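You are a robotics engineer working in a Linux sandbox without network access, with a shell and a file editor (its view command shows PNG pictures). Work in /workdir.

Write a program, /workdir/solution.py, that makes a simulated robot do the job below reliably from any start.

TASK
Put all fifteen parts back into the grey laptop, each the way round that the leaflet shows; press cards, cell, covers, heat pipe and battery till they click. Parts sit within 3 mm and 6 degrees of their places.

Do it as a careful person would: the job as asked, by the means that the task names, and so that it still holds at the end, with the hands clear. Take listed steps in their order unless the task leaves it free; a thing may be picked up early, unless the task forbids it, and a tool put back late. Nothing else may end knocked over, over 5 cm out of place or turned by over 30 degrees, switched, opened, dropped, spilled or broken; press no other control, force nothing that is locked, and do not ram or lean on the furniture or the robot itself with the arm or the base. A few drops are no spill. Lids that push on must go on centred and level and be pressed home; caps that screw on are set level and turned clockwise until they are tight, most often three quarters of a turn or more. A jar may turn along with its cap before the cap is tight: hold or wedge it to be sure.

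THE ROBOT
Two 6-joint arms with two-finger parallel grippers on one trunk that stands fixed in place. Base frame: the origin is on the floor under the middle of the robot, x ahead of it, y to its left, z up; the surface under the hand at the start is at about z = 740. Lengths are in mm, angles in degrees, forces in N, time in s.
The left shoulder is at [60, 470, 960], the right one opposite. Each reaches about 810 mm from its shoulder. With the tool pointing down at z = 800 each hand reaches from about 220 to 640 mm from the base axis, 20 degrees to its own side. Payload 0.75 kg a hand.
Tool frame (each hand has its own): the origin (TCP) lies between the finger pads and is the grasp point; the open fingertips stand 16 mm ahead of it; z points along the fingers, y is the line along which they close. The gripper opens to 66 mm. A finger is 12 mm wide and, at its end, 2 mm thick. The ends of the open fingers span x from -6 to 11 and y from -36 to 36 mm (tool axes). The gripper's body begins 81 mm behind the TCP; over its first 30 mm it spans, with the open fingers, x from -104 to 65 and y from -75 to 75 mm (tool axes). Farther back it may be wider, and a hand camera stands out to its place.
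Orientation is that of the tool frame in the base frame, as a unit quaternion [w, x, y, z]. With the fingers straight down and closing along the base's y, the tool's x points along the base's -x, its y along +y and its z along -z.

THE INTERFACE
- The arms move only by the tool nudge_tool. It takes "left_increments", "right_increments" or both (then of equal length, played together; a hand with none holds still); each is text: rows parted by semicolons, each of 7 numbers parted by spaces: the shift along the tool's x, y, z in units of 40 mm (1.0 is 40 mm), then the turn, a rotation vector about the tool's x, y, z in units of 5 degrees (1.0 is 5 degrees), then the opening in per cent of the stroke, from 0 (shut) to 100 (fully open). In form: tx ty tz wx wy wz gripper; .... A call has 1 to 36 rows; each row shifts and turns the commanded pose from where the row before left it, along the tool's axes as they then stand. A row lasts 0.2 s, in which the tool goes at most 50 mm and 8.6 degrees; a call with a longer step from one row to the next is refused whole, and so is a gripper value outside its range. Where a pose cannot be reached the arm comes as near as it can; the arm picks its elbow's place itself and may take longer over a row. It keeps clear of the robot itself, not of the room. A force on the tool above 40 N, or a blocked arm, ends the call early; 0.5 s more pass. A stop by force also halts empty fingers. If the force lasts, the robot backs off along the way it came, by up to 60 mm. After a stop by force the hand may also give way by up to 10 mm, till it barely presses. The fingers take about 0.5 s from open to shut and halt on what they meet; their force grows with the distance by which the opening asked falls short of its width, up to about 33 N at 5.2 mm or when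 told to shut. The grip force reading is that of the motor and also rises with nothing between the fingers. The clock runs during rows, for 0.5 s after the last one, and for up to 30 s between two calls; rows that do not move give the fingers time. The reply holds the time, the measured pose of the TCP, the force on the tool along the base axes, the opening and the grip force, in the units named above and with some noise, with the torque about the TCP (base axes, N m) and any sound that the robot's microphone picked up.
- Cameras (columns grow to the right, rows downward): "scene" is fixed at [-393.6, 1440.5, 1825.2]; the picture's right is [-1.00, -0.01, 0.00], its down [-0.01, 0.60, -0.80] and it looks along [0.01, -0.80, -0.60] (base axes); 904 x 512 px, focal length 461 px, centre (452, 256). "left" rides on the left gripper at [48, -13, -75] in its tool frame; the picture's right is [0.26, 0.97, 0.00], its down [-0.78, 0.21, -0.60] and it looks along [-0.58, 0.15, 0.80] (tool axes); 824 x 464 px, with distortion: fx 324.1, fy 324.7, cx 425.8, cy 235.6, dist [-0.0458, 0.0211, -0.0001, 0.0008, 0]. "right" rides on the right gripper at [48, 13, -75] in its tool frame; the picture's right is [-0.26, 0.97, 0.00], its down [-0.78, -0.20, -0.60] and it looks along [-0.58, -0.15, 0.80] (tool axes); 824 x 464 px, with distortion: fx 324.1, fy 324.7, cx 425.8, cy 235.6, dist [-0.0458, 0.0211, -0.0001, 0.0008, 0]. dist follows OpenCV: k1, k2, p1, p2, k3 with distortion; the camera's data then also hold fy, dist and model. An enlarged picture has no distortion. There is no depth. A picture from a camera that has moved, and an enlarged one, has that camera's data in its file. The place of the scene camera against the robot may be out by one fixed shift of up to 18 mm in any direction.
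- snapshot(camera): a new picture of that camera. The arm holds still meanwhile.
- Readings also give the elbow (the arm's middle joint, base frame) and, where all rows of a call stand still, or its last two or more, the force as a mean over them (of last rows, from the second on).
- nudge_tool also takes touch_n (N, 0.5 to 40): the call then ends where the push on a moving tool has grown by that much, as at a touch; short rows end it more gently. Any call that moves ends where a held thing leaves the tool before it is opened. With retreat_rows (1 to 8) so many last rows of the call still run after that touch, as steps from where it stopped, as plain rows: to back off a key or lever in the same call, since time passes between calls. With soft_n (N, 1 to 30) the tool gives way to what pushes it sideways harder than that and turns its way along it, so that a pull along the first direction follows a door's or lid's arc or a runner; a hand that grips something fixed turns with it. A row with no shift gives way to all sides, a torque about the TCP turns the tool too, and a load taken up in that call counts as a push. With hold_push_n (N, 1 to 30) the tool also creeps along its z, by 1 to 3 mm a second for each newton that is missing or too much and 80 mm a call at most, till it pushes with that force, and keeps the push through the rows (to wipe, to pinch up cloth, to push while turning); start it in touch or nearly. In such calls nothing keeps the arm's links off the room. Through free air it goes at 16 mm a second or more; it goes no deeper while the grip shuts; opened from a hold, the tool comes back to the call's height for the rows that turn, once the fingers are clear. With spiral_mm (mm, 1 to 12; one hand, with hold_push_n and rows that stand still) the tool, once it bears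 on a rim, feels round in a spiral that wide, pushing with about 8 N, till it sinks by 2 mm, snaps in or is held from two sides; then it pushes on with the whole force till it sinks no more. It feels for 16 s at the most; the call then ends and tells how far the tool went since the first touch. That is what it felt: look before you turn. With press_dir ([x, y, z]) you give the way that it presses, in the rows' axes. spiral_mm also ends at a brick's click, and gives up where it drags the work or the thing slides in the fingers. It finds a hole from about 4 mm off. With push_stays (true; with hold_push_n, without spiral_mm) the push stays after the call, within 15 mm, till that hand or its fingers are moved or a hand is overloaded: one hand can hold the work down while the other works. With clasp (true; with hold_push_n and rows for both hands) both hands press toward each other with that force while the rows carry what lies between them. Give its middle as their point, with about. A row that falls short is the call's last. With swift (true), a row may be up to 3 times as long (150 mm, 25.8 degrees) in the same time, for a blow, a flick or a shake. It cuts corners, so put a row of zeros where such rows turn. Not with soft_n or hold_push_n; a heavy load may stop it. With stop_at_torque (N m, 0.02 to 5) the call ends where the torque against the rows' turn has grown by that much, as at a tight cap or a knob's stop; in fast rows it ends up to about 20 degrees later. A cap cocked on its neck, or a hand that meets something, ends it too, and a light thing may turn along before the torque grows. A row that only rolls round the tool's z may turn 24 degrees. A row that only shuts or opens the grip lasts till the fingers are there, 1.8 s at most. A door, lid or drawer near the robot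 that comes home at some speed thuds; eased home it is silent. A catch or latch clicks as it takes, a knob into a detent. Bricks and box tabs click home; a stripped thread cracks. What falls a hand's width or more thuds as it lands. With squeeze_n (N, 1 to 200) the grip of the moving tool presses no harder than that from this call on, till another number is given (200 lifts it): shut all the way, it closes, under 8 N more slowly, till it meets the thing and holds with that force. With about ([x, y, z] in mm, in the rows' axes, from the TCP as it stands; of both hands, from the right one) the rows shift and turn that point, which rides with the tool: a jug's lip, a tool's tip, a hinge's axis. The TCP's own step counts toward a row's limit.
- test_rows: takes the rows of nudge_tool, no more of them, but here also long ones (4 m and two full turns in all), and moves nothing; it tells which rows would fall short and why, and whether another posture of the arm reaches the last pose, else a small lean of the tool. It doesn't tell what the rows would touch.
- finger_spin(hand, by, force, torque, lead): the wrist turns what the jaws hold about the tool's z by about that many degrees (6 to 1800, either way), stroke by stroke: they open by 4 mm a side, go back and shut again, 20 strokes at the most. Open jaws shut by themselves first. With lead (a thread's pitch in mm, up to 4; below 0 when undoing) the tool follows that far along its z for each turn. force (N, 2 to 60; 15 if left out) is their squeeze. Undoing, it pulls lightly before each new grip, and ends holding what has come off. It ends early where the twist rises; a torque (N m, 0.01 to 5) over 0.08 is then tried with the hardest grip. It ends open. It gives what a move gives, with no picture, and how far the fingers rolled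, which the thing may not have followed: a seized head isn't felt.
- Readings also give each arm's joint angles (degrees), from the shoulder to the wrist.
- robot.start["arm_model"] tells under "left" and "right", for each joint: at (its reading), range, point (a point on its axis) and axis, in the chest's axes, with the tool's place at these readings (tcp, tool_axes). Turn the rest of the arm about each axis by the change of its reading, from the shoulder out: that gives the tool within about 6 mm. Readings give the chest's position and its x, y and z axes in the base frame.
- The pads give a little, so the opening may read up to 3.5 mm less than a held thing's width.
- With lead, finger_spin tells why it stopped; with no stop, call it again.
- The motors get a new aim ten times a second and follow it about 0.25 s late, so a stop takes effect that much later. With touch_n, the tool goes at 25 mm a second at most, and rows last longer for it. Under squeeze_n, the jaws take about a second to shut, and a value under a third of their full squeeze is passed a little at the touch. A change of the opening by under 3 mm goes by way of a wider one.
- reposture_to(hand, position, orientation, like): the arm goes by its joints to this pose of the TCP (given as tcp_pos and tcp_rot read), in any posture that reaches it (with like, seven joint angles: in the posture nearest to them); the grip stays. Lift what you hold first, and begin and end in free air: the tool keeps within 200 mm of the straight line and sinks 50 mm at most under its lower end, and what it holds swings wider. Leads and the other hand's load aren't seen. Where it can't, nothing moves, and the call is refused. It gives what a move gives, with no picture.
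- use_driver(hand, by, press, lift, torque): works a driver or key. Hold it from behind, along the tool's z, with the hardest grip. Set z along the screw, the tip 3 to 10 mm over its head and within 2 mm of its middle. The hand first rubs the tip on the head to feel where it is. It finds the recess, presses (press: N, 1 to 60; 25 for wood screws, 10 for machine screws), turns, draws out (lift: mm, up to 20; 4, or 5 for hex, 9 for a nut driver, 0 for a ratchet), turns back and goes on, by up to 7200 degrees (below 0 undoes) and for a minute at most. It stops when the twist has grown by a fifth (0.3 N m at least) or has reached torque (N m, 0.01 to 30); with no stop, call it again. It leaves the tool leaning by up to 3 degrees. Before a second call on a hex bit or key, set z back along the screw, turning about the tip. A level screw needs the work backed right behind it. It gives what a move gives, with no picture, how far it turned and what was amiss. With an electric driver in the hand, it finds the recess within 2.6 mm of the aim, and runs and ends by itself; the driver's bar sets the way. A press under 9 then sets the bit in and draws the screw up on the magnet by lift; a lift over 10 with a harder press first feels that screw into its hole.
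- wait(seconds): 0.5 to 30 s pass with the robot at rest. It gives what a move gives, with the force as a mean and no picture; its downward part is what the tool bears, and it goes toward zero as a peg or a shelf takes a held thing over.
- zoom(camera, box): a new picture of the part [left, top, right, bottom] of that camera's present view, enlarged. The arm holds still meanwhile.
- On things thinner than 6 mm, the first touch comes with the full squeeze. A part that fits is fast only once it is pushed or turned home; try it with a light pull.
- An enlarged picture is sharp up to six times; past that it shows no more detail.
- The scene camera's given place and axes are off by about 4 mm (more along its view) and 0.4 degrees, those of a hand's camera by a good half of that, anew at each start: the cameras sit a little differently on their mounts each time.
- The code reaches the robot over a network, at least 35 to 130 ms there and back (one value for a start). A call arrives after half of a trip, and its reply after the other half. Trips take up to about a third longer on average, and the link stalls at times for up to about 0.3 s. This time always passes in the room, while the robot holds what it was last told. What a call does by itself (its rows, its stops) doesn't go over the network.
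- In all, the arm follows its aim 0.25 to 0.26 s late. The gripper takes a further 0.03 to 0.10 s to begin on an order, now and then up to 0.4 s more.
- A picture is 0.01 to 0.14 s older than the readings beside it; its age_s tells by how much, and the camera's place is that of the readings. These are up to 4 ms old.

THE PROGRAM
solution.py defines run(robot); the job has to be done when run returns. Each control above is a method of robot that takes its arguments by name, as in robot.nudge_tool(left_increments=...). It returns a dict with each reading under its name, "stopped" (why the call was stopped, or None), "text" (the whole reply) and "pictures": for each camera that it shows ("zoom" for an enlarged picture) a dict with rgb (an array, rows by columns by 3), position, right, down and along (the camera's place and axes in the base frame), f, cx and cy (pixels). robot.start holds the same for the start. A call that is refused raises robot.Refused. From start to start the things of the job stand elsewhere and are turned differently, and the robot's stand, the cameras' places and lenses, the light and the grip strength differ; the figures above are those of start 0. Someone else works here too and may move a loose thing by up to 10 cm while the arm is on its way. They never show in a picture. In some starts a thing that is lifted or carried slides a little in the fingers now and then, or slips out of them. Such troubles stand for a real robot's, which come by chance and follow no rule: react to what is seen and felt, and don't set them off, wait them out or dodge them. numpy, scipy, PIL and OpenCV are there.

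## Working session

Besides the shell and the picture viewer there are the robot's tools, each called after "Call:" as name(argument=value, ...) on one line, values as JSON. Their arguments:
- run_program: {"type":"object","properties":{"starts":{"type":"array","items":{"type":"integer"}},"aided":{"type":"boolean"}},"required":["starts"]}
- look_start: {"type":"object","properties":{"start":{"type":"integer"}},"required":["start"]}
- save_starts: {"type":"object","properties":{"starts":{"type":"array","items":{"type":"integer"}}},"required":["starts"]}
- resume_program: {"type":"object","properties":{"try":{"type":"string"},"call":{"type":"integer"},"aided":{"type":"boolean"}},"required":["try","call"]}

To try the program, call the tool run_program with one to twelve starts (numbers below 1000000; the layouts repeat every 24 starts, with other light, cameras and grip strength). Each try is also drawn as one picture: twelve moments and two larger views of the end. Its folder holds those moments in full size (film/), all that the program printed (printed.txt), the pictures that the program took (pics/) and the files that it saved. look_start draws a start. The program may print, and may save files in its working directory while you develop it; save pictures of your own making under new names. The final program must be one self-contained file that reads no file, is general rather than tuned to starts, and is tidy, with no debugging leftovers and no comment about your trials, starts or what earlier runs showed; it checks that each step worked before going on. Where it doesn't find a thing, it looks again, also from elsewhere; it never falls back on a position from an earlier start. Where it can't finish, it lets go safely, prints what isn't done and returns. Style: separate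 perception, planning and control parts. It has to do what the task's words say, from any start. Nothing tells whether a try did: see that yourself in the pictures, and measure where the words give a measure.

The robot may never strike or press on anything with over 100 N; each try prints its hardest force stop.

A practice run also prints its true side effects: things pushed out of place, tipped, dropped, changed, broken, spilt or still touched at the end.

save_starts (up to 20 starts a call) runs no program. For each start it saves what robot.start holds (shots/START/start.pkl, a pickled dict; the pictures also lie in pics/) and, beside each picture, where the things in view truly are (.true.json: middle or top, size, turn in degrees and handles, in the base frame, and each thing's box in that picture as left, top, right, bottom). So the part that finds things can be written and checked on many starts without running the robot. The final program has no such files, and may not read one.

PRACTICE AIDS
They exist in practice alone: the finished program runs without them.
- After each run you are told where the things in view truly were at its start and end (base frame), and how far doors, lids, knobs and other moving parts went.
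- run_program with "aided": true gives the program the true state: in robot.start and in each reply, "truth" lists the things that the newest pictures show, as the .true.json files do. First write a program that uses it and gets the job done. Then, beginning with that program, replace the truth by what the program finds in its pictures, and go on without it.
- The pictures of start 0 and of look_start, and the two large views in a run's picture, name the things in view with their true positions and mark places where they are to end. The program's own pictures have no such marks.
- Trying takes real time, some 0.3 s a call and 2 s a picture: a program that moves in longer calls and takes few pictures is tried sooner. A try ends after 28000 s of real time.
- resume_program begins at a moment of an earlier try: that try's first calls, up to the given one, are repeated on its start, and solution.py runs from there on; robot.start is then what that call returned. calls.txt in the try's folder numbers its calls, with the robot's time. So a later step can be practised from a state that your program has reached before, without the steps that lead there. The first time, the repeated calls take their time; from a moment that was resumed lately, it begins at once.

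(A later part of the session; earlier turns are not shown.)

```bash
cd /workdir; cat src/10_models.py src/60_control.py
```

```text
# ---------------------------------------------------------------- models

BLACK, GREY, PALE, WHITE = (44, 44, 46), (120, 122, 125), (178, 178, 174), (215, 215, 218)
GOLD, ORANGE, RED, COPPER = (180, 155, 75), (205, 135, 48), (168, 58, 54), (182, 116, 74)
GREEN, DARK_GREEN, BLUE, NAVY = (56, 106, 71), (48, 77, 58), (35, 72, 124), (48, 78, 130)


@dataclass
class Prism:
    """An upright piece of one colour with a convex, anticlockwise outline."""
    outline: np.ndarray
    low: float
    high: float
    colour: tuple
    border: str = 'edge'    # or 'line' for a thin pale line round it, or None if it is not to be traced

    def corners(self):
        return np.vstack([np.c_[self.outline, np.full(len(self.outline), z)] for z in (self.high, self.low)])

    def moved(self, by):
        outline = apply(levelled(by), np.c_[self.outline, np.zeros(len(self.outline))])[:, :2]
        return Prism(outline, self.low + by[2, 3], self.high + by[2, 3], self.colour, self.border)


def block(x0, x1, y0, y1, low, high, colour, border='edge'):
    (x0, x1), (y0, y1) = sorted((x0, x1)), sorted((y0, y1))
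    return Prism(np.array([[x0, y0], [x1, y0], [x1, y1], [x0, y1]], float), low, high, colour, border)


def disc(x, y, radius, low, high, colour, border='edge'):
    angles = np.linspace(0, 2 * np.pi, int(8 + 2 * radius), endpoint=False)
    return Prism(np.c_[x + radius * np.cos(angles), y + radius * np.sin(angles)], low, high, colour, border)


def strip(line, width, low, high, colour):
    """The prisms of a band that follows a line of points."""
    line = np.array(line, float)
    steps = np.diff(line, axis=0)
    normals = steps[:, ::-1] * [-1, 1] / np.linalg.norm(steps, axis=1, keepdims=True)
    before, after = np.vstack([normals[:1], normals]), np.vstack([normals, normals[-1:]])
    out = width / 2 * (before + after) / (1 + (before * after).sum(1, keepdims=True))
    return [Prism(np.array([line[k] - out[k], line[k + 1] - out[k + 1], line[k + 1] + out[k + 1], line[k] + out[k]]),
                  low, high, colour) for k in range(len(steps))]


@dataclass
class Hold:
    """Two opposite sides by which a part can be gripped."""
    width: float
    span: float             # how far from their middle
    height: float           # of the fingertips over the part's foot
    heading: float = 0.0    # the direction in which the sides run
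    middle: tuple = (0.0, 0.0)
    cost: float = 0.0


@dataclass(eq=False)
class Model:
    """A thing's shape in its own frame: x to the right and y away as it lies in the laptop, z up from its foot."""
    name: str
    size: tuple
    prisms: list
    holds: tuple = ()
    period: float = 360.0    # the turn after which it looks the same; 0 if it is round
    repeat: tuple = ()       # the step by which a pattern on it repeats

    @property
    def radius(self):
        return math.hypot(*self.size[:2]) / 2


TOUCHPAD = Model('touchpad', (96, 54, 4), [
    block(-48, 48, -27, 27, 0, 2.4, DARK_GREEN), block(-28.6, 28.6, -21.5, 21.5, 2.4, 2.41, DARK_GREEN, 'line'),
    block(-11.2, 11.2, 14.8, 20, 2.4, 3.8, WHITE), block(-9.05, 9.05, 20, 27, 2.4, 3.7, ORANGE),
    block(-38.8, -30.45, -4.15, 4.15, 2.4, 3.2, BLACK)], [Hold(54, 28, -0.8)])
SPEAKER = Model('speaker', (24, 62, 10), [
    block(-11.8, 11.8, -31, 31, 0, 9.6, BLACK), block(-8.05, 8.05, -17.2, 17.2, 9.6, 10.6, GREY),
    *[disc(0, y, 4.25, 9.6, 10.7, (70, 108, 185)) for y in (-25.3, 25.3)]],
    [Hold(24, 12, 4, 90), Hold(62, 0, 4, cost=4)], 180)
FAN = Model('fan', (54, 54, 9), [
    Prism(np.array([[-20, -27], [20, -27], [25, -25], [27, -20], [27, 27], [-27, 27], [-27, -20], [-25, -25]], float),
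          0, 8.8, BLACK),
    block(-25.15, 25.15, 21.5, 26.6, 8.8, 9, ORANGE), disc(0, -2.05, 19.45, 9, 9.1, BLACK, 'line'),
    disc(0, -2.05, 9, 9.1, 9.2, (185, 198, 208))], [Hold(54, 0, 4), Hold(54, 0, 4, 90)])
MEMORY = Model('memory module', (70, 30, 4), [
    block(-35, 35, -15, 15, 0, 2.4, GREEN), block(-34.3, 34.3, 11.2, 15, 2.4, 2.5, GOLD),
    block(-31.2, -21.15, -11, 7.1, 2.4, 3.6, BLACK), block(-18.1, -8.05, -11, 7.1, 2.4, 3.6, BLACK),
    block(-4, 32.25, -11.05, 7, 3.8, 3.9, WHITE)], [Hold(30, 20, -1)])
PORT_BOARD = Model('port board', (44, 30, 8), [
    block(-22, 22, -15, 15, 0, 2.4, RED), block(-16.65, -7.65, -4.5, 4.5, 2.4, 3.4, BLACK),
    *[block(6.5, 21.4, s * 1.05, s * 13.95, 2.4, 8.1, (150, 150, 148)) for s in (-1, 1)]],
    [Hold(30, 6, -1), Hold(44, 0, -1, 90)])
WIRELESS = Model('wireless card', (30, 22, 4), [
    block(-15, 15, -11, 11, 0, 2.4, (190, 186, 172)), block(-12.25, 8.3, -9.3, 9.3, 2.4, 4.2, WHITE),
    block(11.15, 15, -10.1, 10.1, 2.4, 2.5, (182, 170, 125))], [Hold(22, 0, -1), Hold(30, 0, -1, 90)])
CELL = Model('clock cell', (20, 20, 3.2), [disc(0, 0, 10, 0, 3.2, (140, 141, 142))], [Hold(20, 0, -1)], 0)
DRIVE = Model('drive card', (80, 22, 4), [
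    block(-40, 40, -11, 11, 0, 2.4, BLACK), block(-37.05, 15.2, -9.6, 9.6, 3.9, 4, WHITE),
    block(36.5, 40, -10.3, 10.3, 2.4, 2.5, GOLD)], [Hold(22, 10, -1, middle=(-4, 0))])
SHIELD = Model('shield', (160, 40, 8), [
    block(-80, 80, -20, 20, 0, 8, PALE),
    *[disc(6.4 * k, y, 0.9, 8, 8.01, BLACK) for k in range(-11, 12) for y in (-10, 0, 10)]],
    [Hold(40, 50, 3)], 180, (6.4, 0))
SPREADER = Model('heat spreader', (66, 22, 5), [
    block(-33, 33, -11, 11, 0, 5, (10, 35, 80)),
    *[block(-33, 33, y - 1, y + 1, 5, 5.01, BLUE) for y in (-10, -5, 0, 5, 10)]], [Hold(22, 10, 0)], 180, (0, 5))
PIPE_LINE = [(30.2, 0), (40.2, 3), (66.7, 24), (77.7, 27.6), (146, 27.6)]
HEAT_PIPE = Model('heat pipe', (293, 52, 10), [
    block(-22, 22, -18, 18, 0, 3, COPPER),
    *strip([(-x, y) for x, y in PIPE_LINE[::-1]] + PIPE_LINE, 9.7, 4.6, 8.2, COPPER)],
    [Hold(36, 6, -0.8), Hold(10, 24, 3.2, cost=1)])
BATTERY = Model('battery', (196, 56, 9), [
    block(-98.4, 98.4, -28, 28, 0, 8.8, BLACK), block(-15.15, 15.15, 18.7, 27.8, 8.8, 9.3, RED),
    block(35.55, 89.65, -21.7, 9.25, 8.8, 8.9, (195, 197, 198))], [Hold(56, 0, 3)])

FLOOR, PAD = -2.3, 1.95
LAPTOP = Model('laptop', (340, 241, 20), [
    block(-165, 165, -112, 112, FLOOR, FLOOR, (190, 190, 200), None),
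    block(-167.1, 167.1, -32.7, 34.5, FLOOR, 0, NAVY), block(-86.6, 86.6, 30, 109.3, FLOOR, 0, NAVY),
    block(-48, 48, -97, -43, FLOOR, FLOOR + 0.1, (62, 62, 64)), block(-15, 15, -39.7, -33.7, FLOOR, 3.6, RED),
    block(-15, 15, 64, 90, 0, 0.5, (55, 135, 85)), block(-8.1, 8.1, 71.3, 82.6, 0.5, 1.1, (160, 162, 168)),
    block(-143, -66.6, -21.65, -9.7, 0, PAD, BLACK), block(-71.1, -66.75, -21.4, -9.9, PAD, PAD + 0.1, GOLD),
    block(33.3, 59.4, -21.65, -9.7, 0, PAD, BLACK), block(54.8, 59.1, -21.4, -9.9, PAD, PAD + 0.1, GOLD),
    disc(-14.1, -15.6, 8.15, 0, PAD, BLACK), block(122, 162, -19.6, 0.5, 0, PAD, BLACK),
    *[prism for s in (-1, 1) for prism in (
        disc(s * 121, 64.85, 18.9, FLOOR, FLOOR + 0.1, BLACK),
        block(s * 129, s * 145, -92, -52, FLOOR, FLOOR + 0.1, BLACK),
        block(s * 62.4, s * 96.9, -92.2, -45.9, FLOOR, 2.4, GREY),
        block(s * 6.35, s * 72.3, 18.65, 38.7, 0, PAD, BLACK),
        block(s * 9.1, s * 69.5, 38.7, 42.7, PAD, PAD + 0.1, GOLD))]],
    [Hold(4, 20, -0.5, middle=(x, -116.5)) for x in (-95, 95)])

LAPTOP_RIM = [block(-170, 170, s * 114.5, s * 119, FLOOR, 11, GREY) for s in (-1, 1)] + [
    block(s * 165, s * 170, -120, 120, FLOOR, 11, GREY) for s in (-1, 1)]
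# The room to leave for the pen cup and the calendar that stand behind the laptop.
NEIGHBOURS = [block(-440, -315, 300, 420, 0, 150, GREY),
              Prism(np.array([[323, 322], [461, 285], [492, 400], [354, 437]]), 0, 160, GREY)]


@dataclass(eq=False)
class Bay:
    """A part's place in the laptop."""
    model: Model
    seat: np.ndarray        # the pose of the part there, in the laptop's frame
    guides: list            # the posts that stand round it
    clicks: bool = True     # whether a catch takes the part


def corner_guides(x, y, half_x, half_y, length, top):
    return [block(x + a * (half_x - length), x + a * (half_x + 3), y + b * (half_y - length), y + b * (half_y + 3),
                  FLOOR, top, GREY) for a in (-1, 1) for b in (-1, 1)]


def cornered_bay(model, x, y, z, length, top, clicks=True):
    return Bay(model, shift(x, y, z), corner_guides(x, y, model.size[0] / 2, model.size[1] / 2, length, top), clicks)


BAYS = [    # in the leaflet's order
    cornered_bay(SPEAKER, -137, -72.4, FLOOR, 6, 1.6, False), cornered_bay(SPEAKER, 137, -72.4, FLOOR, 6, 1.6, False),
    cornered_bay(TOUCHPAD, 0, -70, FLOOR, 6, 1.6, False),
    cornered_bay(FAN, -121, 66.7, FLOOR, 13.5, 1.6, False), cornered_bay(FAN, 121, 66.7, FLOOR, 13.5, 1.6, False),
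    cornered_bay(MEMORY, -39.3, 28.7, PAD, 4, 4.3), cornered_bay(MEMORY, 39.3, 28.7, PAD, 4, 4.3),
    cornered_bay(PORT_BOARD, 142, -9.6, PAD, 3.5, 4.3),
    cornered_bay(WIRELESS, 46.35, -15.7, PAD, 3.5, 4.3),
    Bay(CELL, shift(-14.1, -15.6, PAD), corner_guides(-14.1, -15.6, 8.5, 6, 1, 4.3)),
    cornered_bay(DRIVE, -104.7, -15.7, PAD, 3.5, 4.3),
    cornered_bay(SHIELD, 0, 28.7, 0, 6, 4),
    Bay(SPREADER, shift(-108.7, -15.7, 6.7), corner_guides(-108.7, -15.7, 25, 12, 2, 9)),
    Bay(HEAT_PIPE, shift(0, 77, PAD), corner_guides(0, 77, 22, 18, 6, 4.5)),
    cornered_bay(BATTERY, 0, -70, 2.6, 9, 6.3)]

STROKE = 66.0
# One finger as two convex pieces, in the tool's frame with the gripper shut.
FINGER_BLADE = np.array([[9.1, 0, 15.1], [9.1, 1.55, 15.3], [-0.9, 0, 15.1], [-0.9, 1.4, 15.3], [20.9, 4.9, -40.7],
                         [20.6, 23, -38.7], [-29.8, 7.4, -75], [-29, 24, -75], [20, 24, -75], [20, 8, -75]])
FINGER_ROOT = np.array([[x, y, z] for y in (6, 22.5) for x, z in
                        ((21, -41), (26.6, -45), (32.6, -51), (35, -59), (32.6, -67), (27.6, -77), (8, -77))])


def finger_pieces(gap, pieces=(FINGER_BLADE, FINGER_ROOT)):
    return [(piece + [0, gap / 2, 0]) * [1, side, 1] for piece in pieces for side in (-1, 1)]

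# ---------------------------------------------------------------- control

PLAY = np.array([0.3, 2.7, 0.55, 0.42, 0.5, 0.6])          # how far a joint's aim must swing back before it reverses
SCATTER = np.array([0.08, 0.1, 0.08, 0.15, 0.12, 0.2])     # by how much a joint misses a small step
STIFFNESS = np.array([43, 265, 227, 10.4, 37, 10.4])       # N m per radian
ALL_JOINTS, SHOULDER_ONLY = np.ones(6, bool), np.arange(6) == 1
WIDE_FRAME, FULL_FRAME = [190, 0, 660, 264], [0, 0, 824, 464]


class Link:
    """The way to the robot's controls. It listens for the catches: latched tells that one took and has not let go."""

    def __init__(self, robot):
        self.robot, self.latched = robot, False

    def call(self, control, **arguments):
        try:
            reply = getattr(self.robot, control)(**arguments)
        except self.robot.Refused as refusal:
            raise Trouble(f'refused: {refusal}') from refusal
        heard = str(reply.get('heard'))
        self.latched = (self.latched or 'snap' in heard) and 'pop' not in heard
        return reply


class Arm:
    """One arm with its gripper and camera. Poses and joint angles are true ones: readings plus offsets."""

    def __init__(self, link, side):
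        self.link, self.side = link, side
        self.offsets = np.zeros(6)
        self.take_readings(link.robot.start)
        self.aim, self.opening = self.read.copy(), STROKE
        self.sag = np.array([0.05, -0.9, 0.5, 0.0, 0.0, 0.0])    # aim less reading in the middle of the play
        self.way = np.zeros(6)                                   # the way each joint last moved
        self.halted = False
        self.mount = inv(forward(side, self.read)) @ camera_pose(link.robot.start['pictures'][side])

    def take_readings(self, reply):
        rotation = Rotation.from_quat(reply[self.side + '_tcp_rot'], scalar_first=True).as_matrix()
        self.read = inverse(self.side, pose(reply[self.side + '_tcp_pos'], rotation))
        self.gap = reply[self.side + '_finger_gap']

    def holds(self, width):
        return self.opening == 0 and self.gap > width / 2

    def grips(self, hold):
        """Whether the fingers have shut squarely on a hold; the pads give a little."""
        return hold.width - 3.3 < self.gap < hold.width + 1.5

    @property
    def joints(self):
        return self.read + self.offsets

    @property
    def tool(self):
        return forward(self.side, self.joints)

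    def look(self, frame=FULL_FRAME):
        picture = self.link.call('zoom', camera=self.side, box=frame)['pictures']['zoom']
        return View(picture, self, self.read, self.gap)

    def send(self, aims, rest=0):
        """Play aims for the joints as rows, and then some rows of rest."""
        steps = []
        for aim in aims:
            for q in spaced(self.side, self.aim, aim, 47.0):
                steps.append(inv(forward(self.side, self.aim)) @ forward(self.side, q))
                self.aim = q
        percent = self.opening / STROKE * 100
        rows = [' '.join(f'{value:.5f}' for value in (*step[:3, 3] / 40, *rotvec(step) / 5, percent))
                for step in steps + [np.eye(4)] * rest]
        for first in range(0, len(rows), 36):
            reply = self.link.call('nudge_tool', **{self.side + '_increments': ';'.join(rows[first:first + 36])})
            self.take_readings(reply)
            hitches = [reply['stopped']] + [text for name, text in reply.items() if 'out of reach' in name]
            if any(hitches):
                self.aim, self.halted = self.read + self.sag, True
                raise Trouble('; '.join(filter(None, hitches)))

    def regain(self):
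        """After a stop the robot's aim is not known: give it a new one outright. The hand must be in free air."""
        if self.halted:
            self.aim = np.clip(self.read + self.sag, LOWEST_JOINTS, HIGHEST_JOINTS)
            tool = forward(self.side, self.aim)
            self.take_readings(self.link.call(
                'reposture_to', hand=self.side, position=tool[:3, 3].tolist(), like=np.insert(self.aim, 2, 0).tolist(),
                orientation=Rotation.from_matrix(tool[:3, :3]).as_quat(scalar_first=True).tolist()))
            self.halted = False

    def follow(self, path, rest=1, moving=ALL_JOINTS, free=True):
        """Go through joint angles, leading the moving joints by their friction; free: the hand touches nothing."""
        aims, last, way = [], self.joints, np.zeros(6)
        for q in path:
            way = np.where(moving & (np.abs(q - last) > 0.02), np.sign(q - last), way)
            aims.append(np.where(moving, q - self.offsets, self.read) + self.sag + way * PLAY / 2)
            last = q
        self.send(aims, rest)
        self.way = np.where(way != 0, way, self.way)
        if free:
            lag = self.aim - self.read
            self.sag = np.where(way != 0, lag - way * PLAY / 2, np.clip(self.sag, lag - PLAY / 2, lag + PLAY / 2))

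    def go(self, q, step=45.0, free=True):
        self.follow(spaced(self.side, self.joints, q, step), free=free)

    def reach(self, tool, point, step=20.0, free=True):
        self.go(nearest_posture(self.side, tool, self.joints, point), step, free)

    def creep(self, goal, point, weights, tolerance, tries=4):
        """Bring the tool to a near pose, each time by the joints that promise the least miss.

        weights turns a pose_error into the misses that count, in mm. Returns the miss that is left.
        """
        for left in range(tries, -1, -1):
            miss = weights @ pose_error(self.tool, goal, point)
            if norm(miss) < tolerance or not left:
                break
            effects, options = weights @ jacobian(self.side, self.joints, point), []
            for choice in itertools.product((False, True), repeat=6):
                used = effects * choice
                step = np.linalg.solve(used.T @ used + 0.02 * np.eye(6), used.T @ miss)
                scatter = (SCATTER + 0.1 * PLAY * (step * self.way < 0)) * np.linalg.norm(used, axis=0)
                if ((self.joints + step > LOWEST_JOINTS - 3) & (self.joints + step < HIGHEST_JOINTS + 2)).all():
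                    options.append((math.hypot(norm(miss - used @ step), norm(scatter)), np.array(choice), step))
            _, choice, step = min(options, key=lambda option: option[0])
            if not choice.any():
                break
            self.follow([self.joints + step], moving=choice)
        return norm(miss)

    def rise(self, height, free=True):
        """Go up, or down, by the shoulder alone."""
        self.follow(spaced(self.side, self.joints, raised(self.side, self.joints, height), 6.0), 1, SHOULDER_ONLY, free)

    def haul(self, goal, point):
        """Drag something heavy to a pose, adding to the aim whatever the load holds the hand back by."""
        unloaded = self.sag
        try:
            for _ in range(5):
                if norm(pose_error(self.tool, goal, point)[:2]) > 4:
                    self.reach(goal, point, 6)
        finally:
            self.sag = unloaded
        self.follow([self.joints], free=False)

    def give(self, q, force, point):
        """How far the joints must aim beyond a posture for a point of the tool to push straight down."""
        return np.degrees(-np.degrees(jacobian(self.side, q, point)[2]) * force / 1000 / STIFFNESS)

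    def lean(self, force, point, rest=1):
        """Push straight down with a point of the tool that already touches something."""
        aim = self.read + self.sag + SHOULDER_ONLY * PLAY / 2 + self.give(self.joints, force, point)
        self.send(np.linspace(self.aim, aim, 3)[1:], rest)

    def stroke(self, move, force, point):
        """Draw a point of the tool that already touches something sideways, pushing down all the while."""
        start, lead = self.tool, np.zeros(3)
        for _ in range(4):
            left = (move - pose_error(start, self.tool, point)[:3]) * [1, 1, 0]
            if norm(left) < 0.7 + norm(move) / 8:
                return
            path = [nearest_posture(self.side, shift(*lead + share * left) @ start, self.joints, point)
                    for share in np.linspace(0, 1, 2 + int(norm(left) / 5))]
            self.follow([q + self.give(q, force, point) for q in path], free=False)
            lead += left

    def set_opening(self, opening, rest=3):
        self.opening = float(np.clip(opening, 0, STROKE))
        self.send([], rest)
```

```bash
cd /workdir; cat dev/show.py | head -40; python dev/show.py 025_start110 153 154 155 157 158 161 165 190 2>&1 | tail -3
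```

```text
exec(open('/workdir/dev/lib.py').read())
"show.py [-cX0,Y0,X1,Y1] [-zZOOM] [-p] run views... [run views...]"
M = {b.model.name: b.model for b in BAYS}
args = sys.argv[1:]; ims = []; crop = None; plain = '-p' in args; z = 1
for a in args:
    if a.startswith('-c'): crop = [int(x) for x in a[2:].split(',')]
    elif a.startswith('-z'): z = float(a[2:])
for a in args:
    if a.startswith('-'): pass
    elif 'start' in a: views, arms, L = load(a, True); run = a
    else:
        k = int(a); v = views[k]; items = []; cov = []
        for s in L['seen']:
            if s[0] == k and s[1] != 'laptop': items = [(M[s[1]].prisms, s[2])]; cov = [(M[s[1]], s[2])]
        for s in L['seen']:
            if s[0] == k and s[1] == 'laptop':
                sc = Scene(s[2]); sc.seated = {BAYS[i]: T for i, T in L['views'][k]['seated'].items()}; items.append((sc.laptop_prisms(), s[2], cov))
        im = draw(v, [] if plain else items, z, 1.2)
        if crop: im = im[int(crop[1]*z):int(crop[3]*z), int(crop[0]*z):int(crop[2]*z)].copy()
        ims.append(text(im, f"{run[4:]} {k} {L['views'][k]['by']}"))
montage('/tmp/a.png', ims, max(1, 1700 // ims[0].shape[1]))
```

```bash
cd /workdir; awk '/== bay 5/{f=1} f' runs/025_start111/notes.txt | cut -c1-190 | head -90; cat runs/025_start111/printed.txt
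```

```text
 290.1 #183 == bay 5 memory module state 6
 290.1 #183 PICK memory module [ 427. -220.  752.] right cost 10.0 pitch 27 spin 0 width 30 at [-23.   0.   1.]
 302.5 #186     sight 63 0.99 488 [-2.61 -2.71  0.6 ] [ 0.19 -0.54  0.08] at [ 424.6 -222.7  752.6] tilt 0.6
 302.5 #186     sight 63 0.46 487 [-6.41 -3.72  0.13] [-0.33  0.21  0.07] at [ 420.8 -223.7  752.1] tilt 0.4
 304.4 #188     sight 64 0.97 492 [-0.02  0.06  0.18] [0.08 0.01 0.  ] at [ 424.6 -222.7  752.8] tilt 0.6
 305.5 #189     creep 1 [ 2.4  0.7  3.7 -0.2 -0.4  0. ] -> [ 0.4  0.2  2.7 -0.9 -0.3  0.4] 0.9
 306.9 #191     sight 65 0.96 496 [ 0.14  0.15 -0.05] [ 0.01  0.05 -0.07] at [ 424.8 -222.5  752.7] tilt 0.6
 306.9 #191     creep 0 [-1.5  1.1 -0.1  0.2  0.2  0.1] -> [-1.5  1.1 -0.1  0.2  0.2  0.1] 1.9
 310.0 #194     inhand 66 0.92 429 [-0.28 -0.82  0.38] [ 2.03  0.07 -0.98] at [ 426.1 -220.8  780.2] tilt 2.6
 310.0 #194   held gap 29.1 tip in part [[-18.3, 0.1, -1.3], [-27.2, 0.1, 3.2]] turn [-2.3  0.4 -0. ]
 312.7 #195     heard None stopped stopped in row 11 (right hand): the held thing left the tool; the commanded pose is now the measured one nudge_tool
 312.7 #195 !! memory module: stopped in row 11 (right hand): the held thing left the tool; the commanded pose is now the measured one
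 318.5 #200    discover [67] 1 [('memory module', 449, -110, -71)] missing []
 318.5 #200 PICK memory module [ 449. -110.  748.] left cost 5.2 pitch 35 spin 0 width 30 at [4. 0. 2.]
 331.7 #203     sight 68 0.98 491 [0.7  0.7  0.63] [ 4.19 12.13 -0.11] at [ 449.7 -109.8  748.9] tilt 12.8
 331.7 #203     sight 68 0.33 488 [-3.16 -0.76  1.42] [-0.22  0.2   0.46] at [ 445.9 -111.2  749.7] tilt 0.3
 333.7 #205     sight 69 0.95 493 [-0.59  0.05 -0.15] [0.18 0.05 0.04] at [ 449.1 -109.7  748.8] tilt 12.9
 337.9 #209     creep 4 [-1.   0.1  1.1  6.5  4.  -0.2] -> [ 0.6 -1.2  1.5  5.4  3.3 -0.1] 2.9
 339.2 #211     sight 70 0.97 492 [-0.07 -0.14  0.26] [ 0.03 -0.1   0.04] at [ 449.1 -109.8  749. ] tilt 12.9
 342.3 #214     creep 3 [ 1.7 -0.5 -4.8  6.8  5.2  0.3] -> [ 1.2 -2.4  2.5  7.4  5.4 -0.7] 6.8
 345.2 #217     inhand 71 0.95 410 [-0.37  0.06  0.74] [-2.97  1.8  -1.81] at [ 449.2 -108.3  771.5] tilt 14.8
 345.2 #217   held gap 28.7 tip in part [[-1.1, 0.5, -5.3], [5.9, 0.3, 1.9]] turn [ -3.5 -10.5  -0.5]
 345.2 #217 !! putting the memory module back
 361.2 #224   refound laptop None [ 1.93  0.24 -1.85] 0.2
 361.2 #224 PICK memory module [ 450. -110.  751.] left cost 5.3 pitch 35 spin 0 width 30 at [4. 0. 2.]
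 373.6 #227     sight 73 0.97 492 [-0.38 -1.31 -2.66] [ 4.01 11.76 -0.31] at [ 449.3 -111.1  748.3] tilt 12.4
 373.6 #227     sight 73 0.41 491 [-4.13 -2.69 -1.71] [ -6.02 -14.    -0.39] at [ 445.6 -112.4  749.2] tilt 15.2
 375.6 #229     sight 74 0.95 494 [-0.32 -0.04  0.26] [ 0.16  0.01 -0.04] at [ 449.  -111.1  748.5] tilt 12.5
 379.6 #233     creep 4 [ 0.1 -2.2  0.4  6.1  4.4  0.1] -> [ 3.6 -2.7 11.2  4.6  2.2 -0.5] 5.7
 381.4 #235     sight 75 0.95 492 [-0.06 -0.23 -0.03] [0.09 0.02 0.01] at [ 448.9 -111.3  748.5] tilt 12.5
 384.4 #238     creep 3 [ 0.1  1.8 -4.8  7.5  5.6  0. ] -> [ 1.5 -0.6  1.9  7.5  5.  -1.3] 5.5
 387.3 #241     inhand 76 0.91 408 [ 0.  -1.   1.1] [-3.99  2.04  0.88] at [ 447.5 -112.2  770.8] tilt 13.7
 387.3 #241   held gap 28.4 tip in part [[-0.8, 0.6, -4.8], [6.2, -0.0, 2.4]] turn [ -2.5 -10.6  -3.2]
 387.3 #241 !! putting the memory module back
 388.9 #242     heard None stopped stopped in row 4 (left hand): the held thing left the tool; the commanded pose is now the measured one nudge_tool
 388.9 #242 !! memory module: stopped in row 4 (left hand): the held thing left the tool; the commanded pose is now the measured one
 400.7 #247    discover [77] 1 [] missing ['memory module']
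 403.5 #249    discover [78] 1 [] missing ['memory module']
 406.7 #251    discover [79] 1 [] missing ['memory module']
 410.1 #253    discover [80] 1 [] missing ['memory module']
 413.7 #255    discover [81] 1 [] missing ['memory module']
 417.7 #257    discover [82] 1 [] missing ['memory module']
 421.4 #259    discover [83] 1 [] missing ['memory module']
 425.6 #261    discover [84] 1 [] missing ['memory module']
 428.4 #263    discover [85] 1 [] missing ['memory module']
 432.0 #265    discover [86] 1 [] missing ['memory module']
 439.3 #268    discover [87] 1 [] missing ['memory module']
 446.0 #271    discover [88] 1 [] missing ['memory module']
 452.6 #274    discover [89] 1 [] missing ['memory module']
 458.7 #277    discover [90] 1 [] missing ['memory module']
 465.4 #280    discover [91] 1 [] missing ['memory module']
 473.3 #283    discover [92] 1 [] missing ['memory module']
 479.9 #286    discover [93] 1 [] missing ['memory module']
 483.4 #288    discover [94] 1 [] missing ['memory module']
 488.1 #290    discover [95] 1 [] missing ['memory module']
 491.6 #292    discover [96] 1 [] missing ['memory module']
 495.4 #294    discover [97] 1 [] missing ['memory module']
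 500.6 #296    discover [98] 1 [] missing ['memory module']
 504.1 #298    discover [99] 1 [] missing ['memory module']
 507.8 #300    discover [100] 1 [] missing ['memory module']
 512.0 #302    discover [101] 1 [] missing ['memory module']
 512.0 #302 {'leniency': 0.17}   discover [77, 78, 79, 80, 81, 82, 83, 84, 85, 86, 87, 88, 89, 90, 91, 92, 93, 94, 95, 96, 97, 98, 99, 100, 101] 1 [] missing ['memory module']
 512.0 #302 PICK memory module [ 447. -323.  752.] right cost 10.4 pitch 21 spin 0 width 30 at [-3.  0.  1.]
 547.5 #305     sight 102 0.98 487 [-1.05 -1.48  1.42] [ 0.11 -0.48 -0.03] at [ 446.4 -324.4  753.4] tilt 0.5
 547.5 #305     sight 102 0.45 487 [-4.91 -2.14  0.99] [-0.39  0.15 -0.02] at [ 442.6 -325.1  753. ] tilt 0.4
 549.1 #307     sight 103 0.97 488 [-0.61  0.07 -0.14] [0.02 0.13 0.05] at [ 445.8 -324.4  753.3] tilt 0.4
 550.3 #308     creep 1 [-0.8 -2.2  0.3 -0.  -0.  -0.1] -> [-0.3  0.1  1.5  0.6 -0.2 -0.4] 0.5
 551.4 #310     sight 104 0.96 492 [0.23 0.06 0.05] [ 0.08  0.16 -0.01] at [ 446.1 -324.3  753.3] tilt 0.3
 551.4 #310     creep 0 [ 1.  -0.7 -0.   0.3  0.  -0.1] -> [ 1.  -0.7 -0.   0.3  0.  -0.1] 1.2
 554.5 #313     inhand 105 0.96 426 [-0.16  0.01  0.83] [-1.69  0.06 -0.12] at [ 446.8 -324.7  779.1] tilt 1.1
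 554.5 #313   held gap 29.0 tip in part [[1.1, 0.2, -1.8], [-8.3, 0.1, 1.8]] turn [1.5 0.3 0.7]
 558.5 #315     inhand 106 0.91 425 [-0.01 -0.02  0.15] [-0.55 -0.21  0.  ] at [429.7   6.6 786. ] tilt 0.5
 558.5 #315     laptop 106 0.83 802 [-1.62 -1.82  1.51] [ 0.77 -0.06  0.  ] z 752.0
 558.5 #315   land at [ 80.  -70.    2.4] 0 standoff 2.6
 560.1 #317     inhand 107 0.94 426 [0.   0.04 0.11] [-0.18  0.44 -0.03] at [429.9   7.  761.7] tilt 1.3
 560.1 #317     laptop 107 0.77 749 [-0.08 -0.1   0.51] [0.64 0.11 0.  ] z 752.5
 560.1 #317     off [-1.87  3.45  7.67] [0.41 0.69 0.2 ]
 568.2 #325     creep 8 [-2.4 -0.7 -0.4 -0.4  0.1 -0.2] -> [ 0.7  0.8  0.4 -0.7  1.1  0.2] 0.9
 569.3 #327     inhand 108 0.94 426 [-0.01 -0.03 -0.15] [-0.   -0.25 -0.02] at [426.    5.4 758. ] tilt 2.0
 569.3 #327     laptop 108 0.74 706 [ 0.18 -0.18 -0.13] [0.56 0.12 0.  ] z 752.3
 569.3 #327     off [-0.42 -0.66  4.09] [1.23 0.83 0.01]
 569.3 #327   landed [-0.42 -0.66  4.09] [1.23 0.83 0.01] 
 572.6 #330     sight 109 0.97 489 [-0.95  0.54 -0.09] [ 0.1  -0.25  0.01] at [425.7   5.5 753.8] tilt 0.7
 572.6 #330     laptop 109 0.78 911 [-0.39  0.27 -0.71] [ 0.62 -0.16  0.  ] z 751.6
 572.6 #330   LIES memory module [-0.38 -0.68  0.33] [ 0.04  0.03 -0.09] 
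 575.4 #332    discover [110] 1 [] missing ['memory module']
 578.1 #334    discover [111] 1 [] missing ['memory module']
 581.4 #336    discover [112] 1 [] missing ['memory module']
 585.1 #338    discover [113] 1 [] missing ['memory module']
 588.8 #340    discover [114] 1 [] missing ['memory module']
105 speaker: the speaker is no longer where it was
313 memory module: stopped in row 11 (right hand): the held thing left the tool; the commanded pose is now the mea
345 putting the memory module back
387 putting the memory module back
389 memory module: stopped in row 4 (left hand): the held thing left the tool; the commanded pose is now the measu
861 no memory module is in sight
1307 no memory module is in sight
1332 not fitted: memory module, shield
```

View /tmp/a.png

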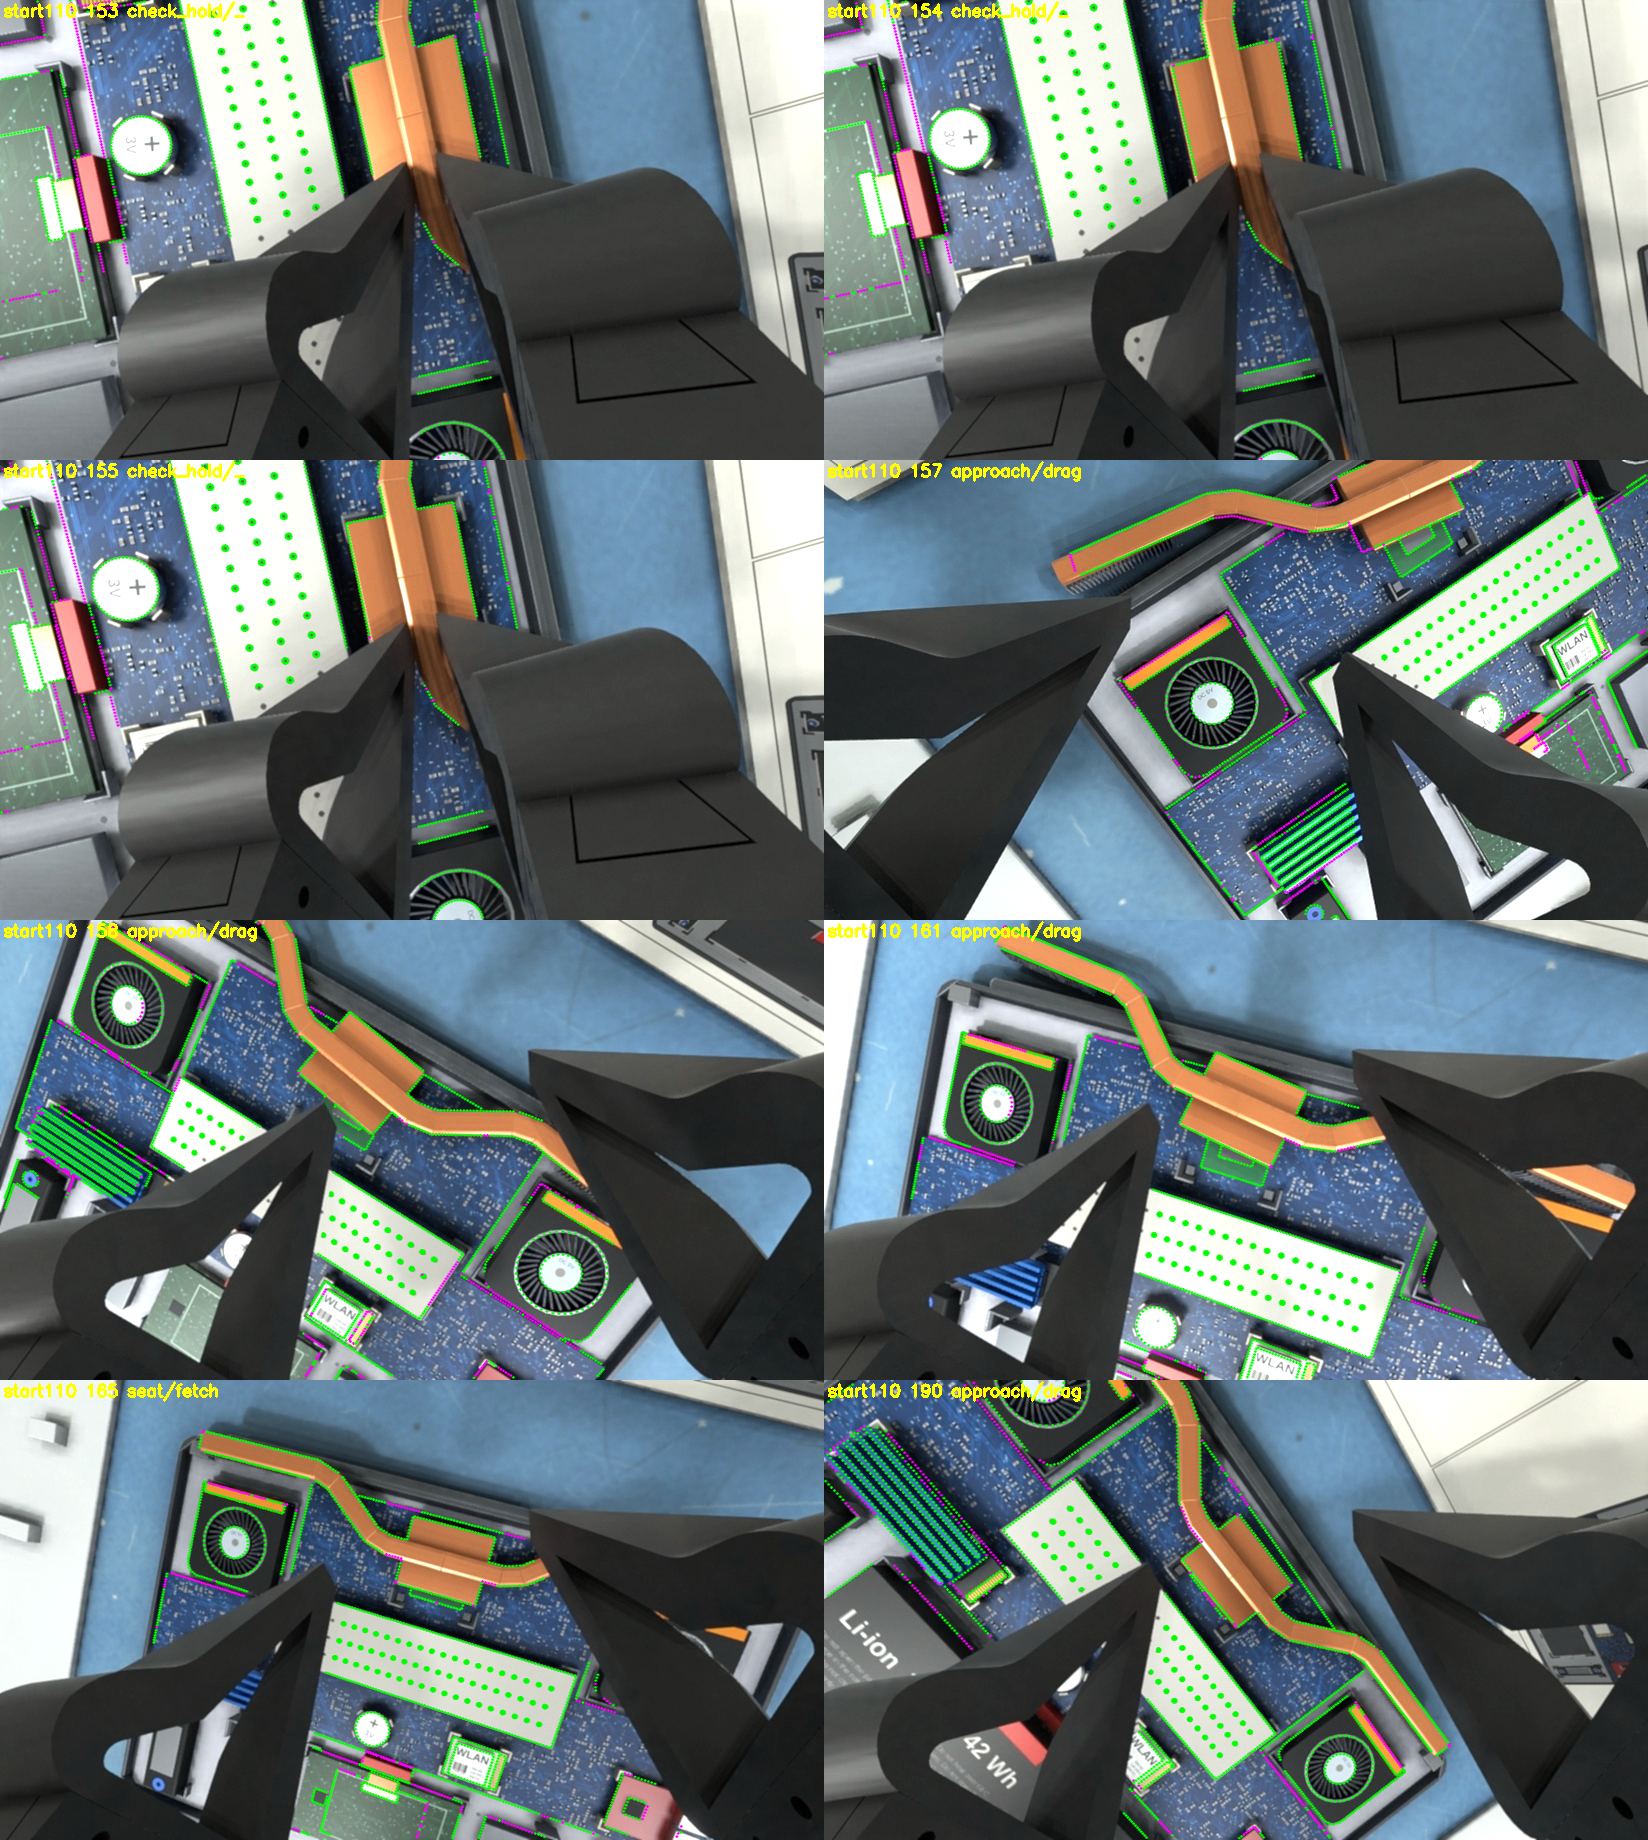

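```bash
cd /workdir; python dev/show.py 025_start111 67 68 70 71 77 78 79 80 2>&1 | tail -3; cp /tmp/a.png /tmp/b.png; cat src/40_scene.py
```

```text
# ---------------------------------------------------------------- perception: the scene

TABLE, BOARD, LAPTOP_LEVEL, PEDESTAL = 740.0, 745.0, 751.3, 752.0
WORKPLACE = (590, 330)    # how far to the side of the laptop, and before or behind it, a part of it may lie
TRUSTED = 0.55            # the share of its edges from which a thing counts as seen
LEAFLET_HALF, LEAFLET_RISE, LEAFLET_LEAN = 213.0, 257.0, 153.0


@dataclass(eq=False)
class Part:
    model: Model
    pose: np.ndarray
    inspected: bool = False    # whether it was tried in its bay as it lies now


def backing(model, sighting):
    """How well the edges in a picture bear out a sighting; not at all if too little of the part is in view."""
    return sighting.support * (sighting.length > 0.45 * min(sum(model.size[:2]), 150) and tilt_of(sighting.pose) < 50)


def trusted(model, sighting):
    if backing(model, sighting) < TRUSTED:
        raise Trouble(f'the {model.name} is not where it should be')
    return sighting.pose


def merit(view, model, sighting):
    """How well a sighting matches the model in shape and colour: a true one comes to 0.5 or more."""
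    return backing(model, sighting) - colour_error(view, model.prisms, sighting.pose)


def twin_turns(model):
    """The turns after which a part's outline looks the same though the part does not."""
    return np.arange(0, model.period or 1, 360 if model is HEAT_PIPE else 90 if model.size[0] == model.size[1] else 180)


def fit_part(view, model, guess, spread, reach):
    """Like fit; a pattern on the part can hold a fit some steps off, so the next steps are tried as well."""
    best = fit(view, model.prisms, guess, spread, reach)
    for way in (-1, 1) if model.repeat and best.support > 0.5 else ():
        step = shift(*np.multiply(way, model.repeat))
        while backing(model, other := fit(view, model.prisms, best.pose @ step, spread, 1.5)) > best.support + 0.015:
            best = other
    return best


def search(view, model, plane, extent, count):
    """The things on a plane that look most like a part, as (merit, sighting)."""
    turns, reach = twin_turns(model), float(np.clip(model.radius / 5, 4, 18))
    spread, found = (7, 7, 4, 3, 3, 5) if model.period else (3, 3, 3, 1, 1, 1), []
    for guess in candidates(view, model, plane, extent, model.period / len(turns) / 2, count):
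        sightings = [fit_part(view, model, guess, spread, reach)]
        if sightings[0].support > 0.3:
            sightings += [fit_part(view, model, guess @ turn(z=angle), spread, reach) for angle in turns[1:]]
            sightings += [fit_part(view, model, rough.pose, (4, 4, 4, 5, 5, 2), 5)
                          for rough in sightings if model.period and 0.45 < rough.support < 0.85]
        found.append(max(((merit(view, model, s), s) for s in sightings), key=lambda pair: pair[0]))
    return found


def sight(view, model, guess, doubt):
    """Measure a part that lies within about doubt (mm) of the guess and is seldom tilted from it."""
    def near(start, within):
        swing = min(5.0, 1 + np.degrees(within / model.radius))
        steady = fit_part(view, model, start, (within, within, min(within, 3), 0.7, 0.7, swing), 2.5 * within)
        if not model.period or steady.support > 0.93:
            return steady
        tilted = fit_part(view, model, steady.pose, (2, 2, 3, 5, 5, swing), 5)
        return tilted if backing(model, tilted) > backing(model, steady) + 0.06 else steady

    best = near(guess, doubt)
    if backing(model, best) < 0.8 and doubt > 2:
        others = [near(start, 2.5) for start in candidates(view, model, guess, (4 * doubt, 4 * doubt), 15, 2)]
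        best = max([best] + others, key=lambda sighting: backing(model, sighting) + 0.05 * (sighting is best))
    return best


def sight_held(view, model, held):
    """Measure a part in the hand, where it can only have slid and swung between the pads."""
    closing, best = np.abs(held[1, :3]), Sighting(view.tool @ held)
    for slide, swing in ((1.5, 2.0), (6.0, 10.0)):
        spread = (np.r_[slide - (slide - 0.7) * closing, 1.2 + swing * closing] if model.period
                  else (slide, 0.5, 1, 1, 1, 1))
        seen = fit_part(view, model, view.tool @ held, spread, 3 * slide)
        if backing(model, seen) > backing(model, best) + 0.1:
            best = seen
        if backing(model, best) > 0.8:
            break
    return best


def identify(view, model, guess):
    """The pose of a part near the guess, whichever way round it lies, or None."""
    sightings = [sight(view, model, guess @ turn(z=angle), 5) for angle in twin_turns(model)]
    value, best = max(((merit(view, model, s), s) for s in sightings), key=lambda pair: pair[0])
    return best.pose if value > 0.5 else None


def overlap(a, b):
    """Whether the middle of either part lies within the other."""
    return any((np.abs(apply(inv(one.pose), other.pose[:3, 3])[:2]) < np.array(one.model.size[:2]) / 2).all()
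               for one, other in ((a, b), (b, a)))


def find_laptop(view, around, prisms=LAPTOP.prisms, extent=(200, 200), swing=25, covers=()):
    model = Model('laptop', LAPTOP.size, prisms)
    guesses = candidates(view, model, around, extent, swing, 3) or [around]
    return max((fit(view, prisms, guess, (20, 20, 20, 5, 5, 5), 10, covers) for guess in guesses),
               key=lambda sighting: sighting.support)


def find_leaflet(views, world_laptop):
    """The pose of the middle of the leaflet's lower edge: a pale sheet that leans back behind the laptop."""
    across, up = np.linspace(-LEAFLET_HALF, LEAFLET_HALF, 20), np.linspace(20, 120, 8)
    slope = np.array([0, LEAFLET_LEAN, LEAFLET_RISE]) / math.hypot(LEAFLET_LEAN, LEAFLET_RISE)
    inside = [[x, 0, 0] + 8 * slope for x in across]
    outside = [[x, -12, 0] for x in across]
    for way, height in itertools.product((-1, 1), up):
        inside.append([way * (LEAFLET_HALF - 8), 0, 0] + height * slope)
        outside.append([way * (LEAFLET_HALF + 12), 0, 0] + height * slope)
    feet = np.array([[x, y, TABLE - LAPTOP_LEVEL] for x in range(-160, 161, 5) for y in range(150, 281, 5)])
    scores = np.zeros(len(feet))
    for view in views:
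        least, most = view.image.min(2), view.image.max(2)
        pale = np.where(view.hidden, np.nan, least / (most + 5) * np.minimum(least / 110, 1)).astype(np.float32)
        a, b = (sample(pale, view.pixels(world_laptop, feet[:, None] + points), beyond=(np.nan,))
                for points in (inside, outside))
        scores += np.nansum(a - b, axis=1)
    return world_laptop @ shift(*feet[cv2.blur(scores.reshape(65, -1), (3, 3)).argmax()])


class Scene:
    """What is known of the laptop, the parts in it and the parts that are still loose."""

    def __init__(self, laptop):
        self.laptop = laptop
        self.first_place = self.level
        self.leaflet = self.level @ shift(0, 175, TABLE - LAPTOP_LEVEL)
        self.loose, self.seated = [], {}    # seated: for each filled bay, the part's pose in the laptop's frame
        self.doubted = []                   # finds that could not be picked up

    def surroundings(self):
        """The corners of the blocks to keep clear of behind the laptop: its neighbours, and the leaflet in steps."""
        steps = [block(-LEAFLET_HALF - 6, LEAFLET_HALF + 6, share * LEAFLET_LEAN - 6, 200,
                       0, (share + 0.03) * LEAFLET_RISE, WHITE) for share in np.arange(0, 1, 0.03)]
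        return ([apply(self.first_place, prism.corners()) for prism in NEIGHBOURS]
                + [apply(self.leaflet, step.corners()) for step in steps])

    @property
    def level(self):
        """The laptop's pose on the level table; the measured one carries the errors of the arm that saw it."""
        return shift(*self.laptop[:2, 3], LAPTOP_LEVEL) @ turn(z=yaw_of(self.laptop))

    def settled(self, measured):
        """A part's measured pose as it counts for planning."""
        if self.in_laptop(measured[:3, 3]):
            return self.level @ inv(self.laptop) @ measured
        return shift(*measured[:2, 3], np.clip(measured[2, 3] + 2, TABLE, PEDESTAL)) @ turn(z=yaw_of(measured))

    def laptop_prisms(self):
        return LAPTOP.prisms + [prism.moved(lying) for bay, lying in self.seated.items() for prism in bay.model.prisms]

    def missing(self, model):
        """How many parts of a kind are neither seated nor known to lie somewhere."""
        return (sum(bay.model is model and bay not in self.seated for bay in BAYS)
                - sum(part.model is model for part in self.loose))

    def wanted(self):
        """The kinds of part that are missing."""
        return [model for model in dict.fromkeys(bay.model for bay in BAYS) if self.missing(model) > 0]

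    def in_laptop(self, position):
        return (np.abs(apply(inv(self.laptop), position)[:2]) < np.array(LAPTOP.size[:2]) / 2).all()

    def covers(self):
        return [(part.model, part.pose) for part in self.loose if self.in_laptop(part.pose[:3, 3])]

    def track_laptop(self, view, covers):
        """Measure the laptop anew in a close picture."""
        seen = fit(view, self.laptop_prisms(), self.level, (3, 3, 2, 0.5, 0.5, 0.8), 9, covers + self.covers())
        unmoved = norm(seen.pose[:3, 3] - self.laptop[:3, 3]) < 3
        if seen.support < (0.75 * TRUSTED if unmoved else TRUSTED) or seen.length < 60:
            raise Trouble('the laptop is not where it should be')
        self.laptop = seen.pose

    def credit(self, part):
        """What a part's place adds to the merit of its sighting: the leaflet's pictures of parts are not to count."""
        u, v, _ = apply(inv(self.leaflet), part.pose[:3, 3])
        remote = (np.abs(apply(inv(self.laptop), part.pose[:3, 3])[:2]) > WORKPLACE).any()
        if remote or (abs(u) < LEAFLET_HALF and v > 15):
            return -1.0
        return -0.07 * sum(other.model is part.model and overlap(part, other) for other in self.doubted)

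    def discover(self, views, models, leniency=0.0):
        """Add the missing parts of these kinds that the pictures show; with leniency also those they only suggest."""
        found = []
        for view, model in itertools.product(views, models):
            eye, ahead = view.camera[:3, 3], view.camera[:3, :3] @ np.linalg.inv(view.lens) @ [412, 230, 1]
            middle = eye + ahead * (BOARD - eye[2]) / ahead[2]
            plane = shift(*middle[:2], BOARD + 2) @ turn(z=np.degrees(np.arctan2(view.camera[1, 0], view.camera[0, 0])))
            reach = np.minimum(norm(middle - eye) / view.lens[0, 0] * np.array([412, 260]), 450)
            for value, sighting in search(view, model, plane, reach, 2 + 2 * self.missing(model)):
                part = Part(model, self.settled(sighting.pose))
                value += self.credit(part)
                least = (0.58 if model.period else 0.66) - leniency
                if value > least and sighting.length > 0.9 * sum(model.size[:2]):
                    found.append((value * sighting.length ** 0.25, part))
        taken = [Part(bay.model, self.laptop @ lying) for bay, lying in self.seated.items()]
        for _, part in sorted(found, key=lambda pair: -pair[0]):
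            if (self.missing(part.model) > 0 and not any(overlap(part, other) for other in self.loose)
                    and not any(overlap(part, other) and other.model is part.model for other in taken)):
                self.loose.append(part)
```

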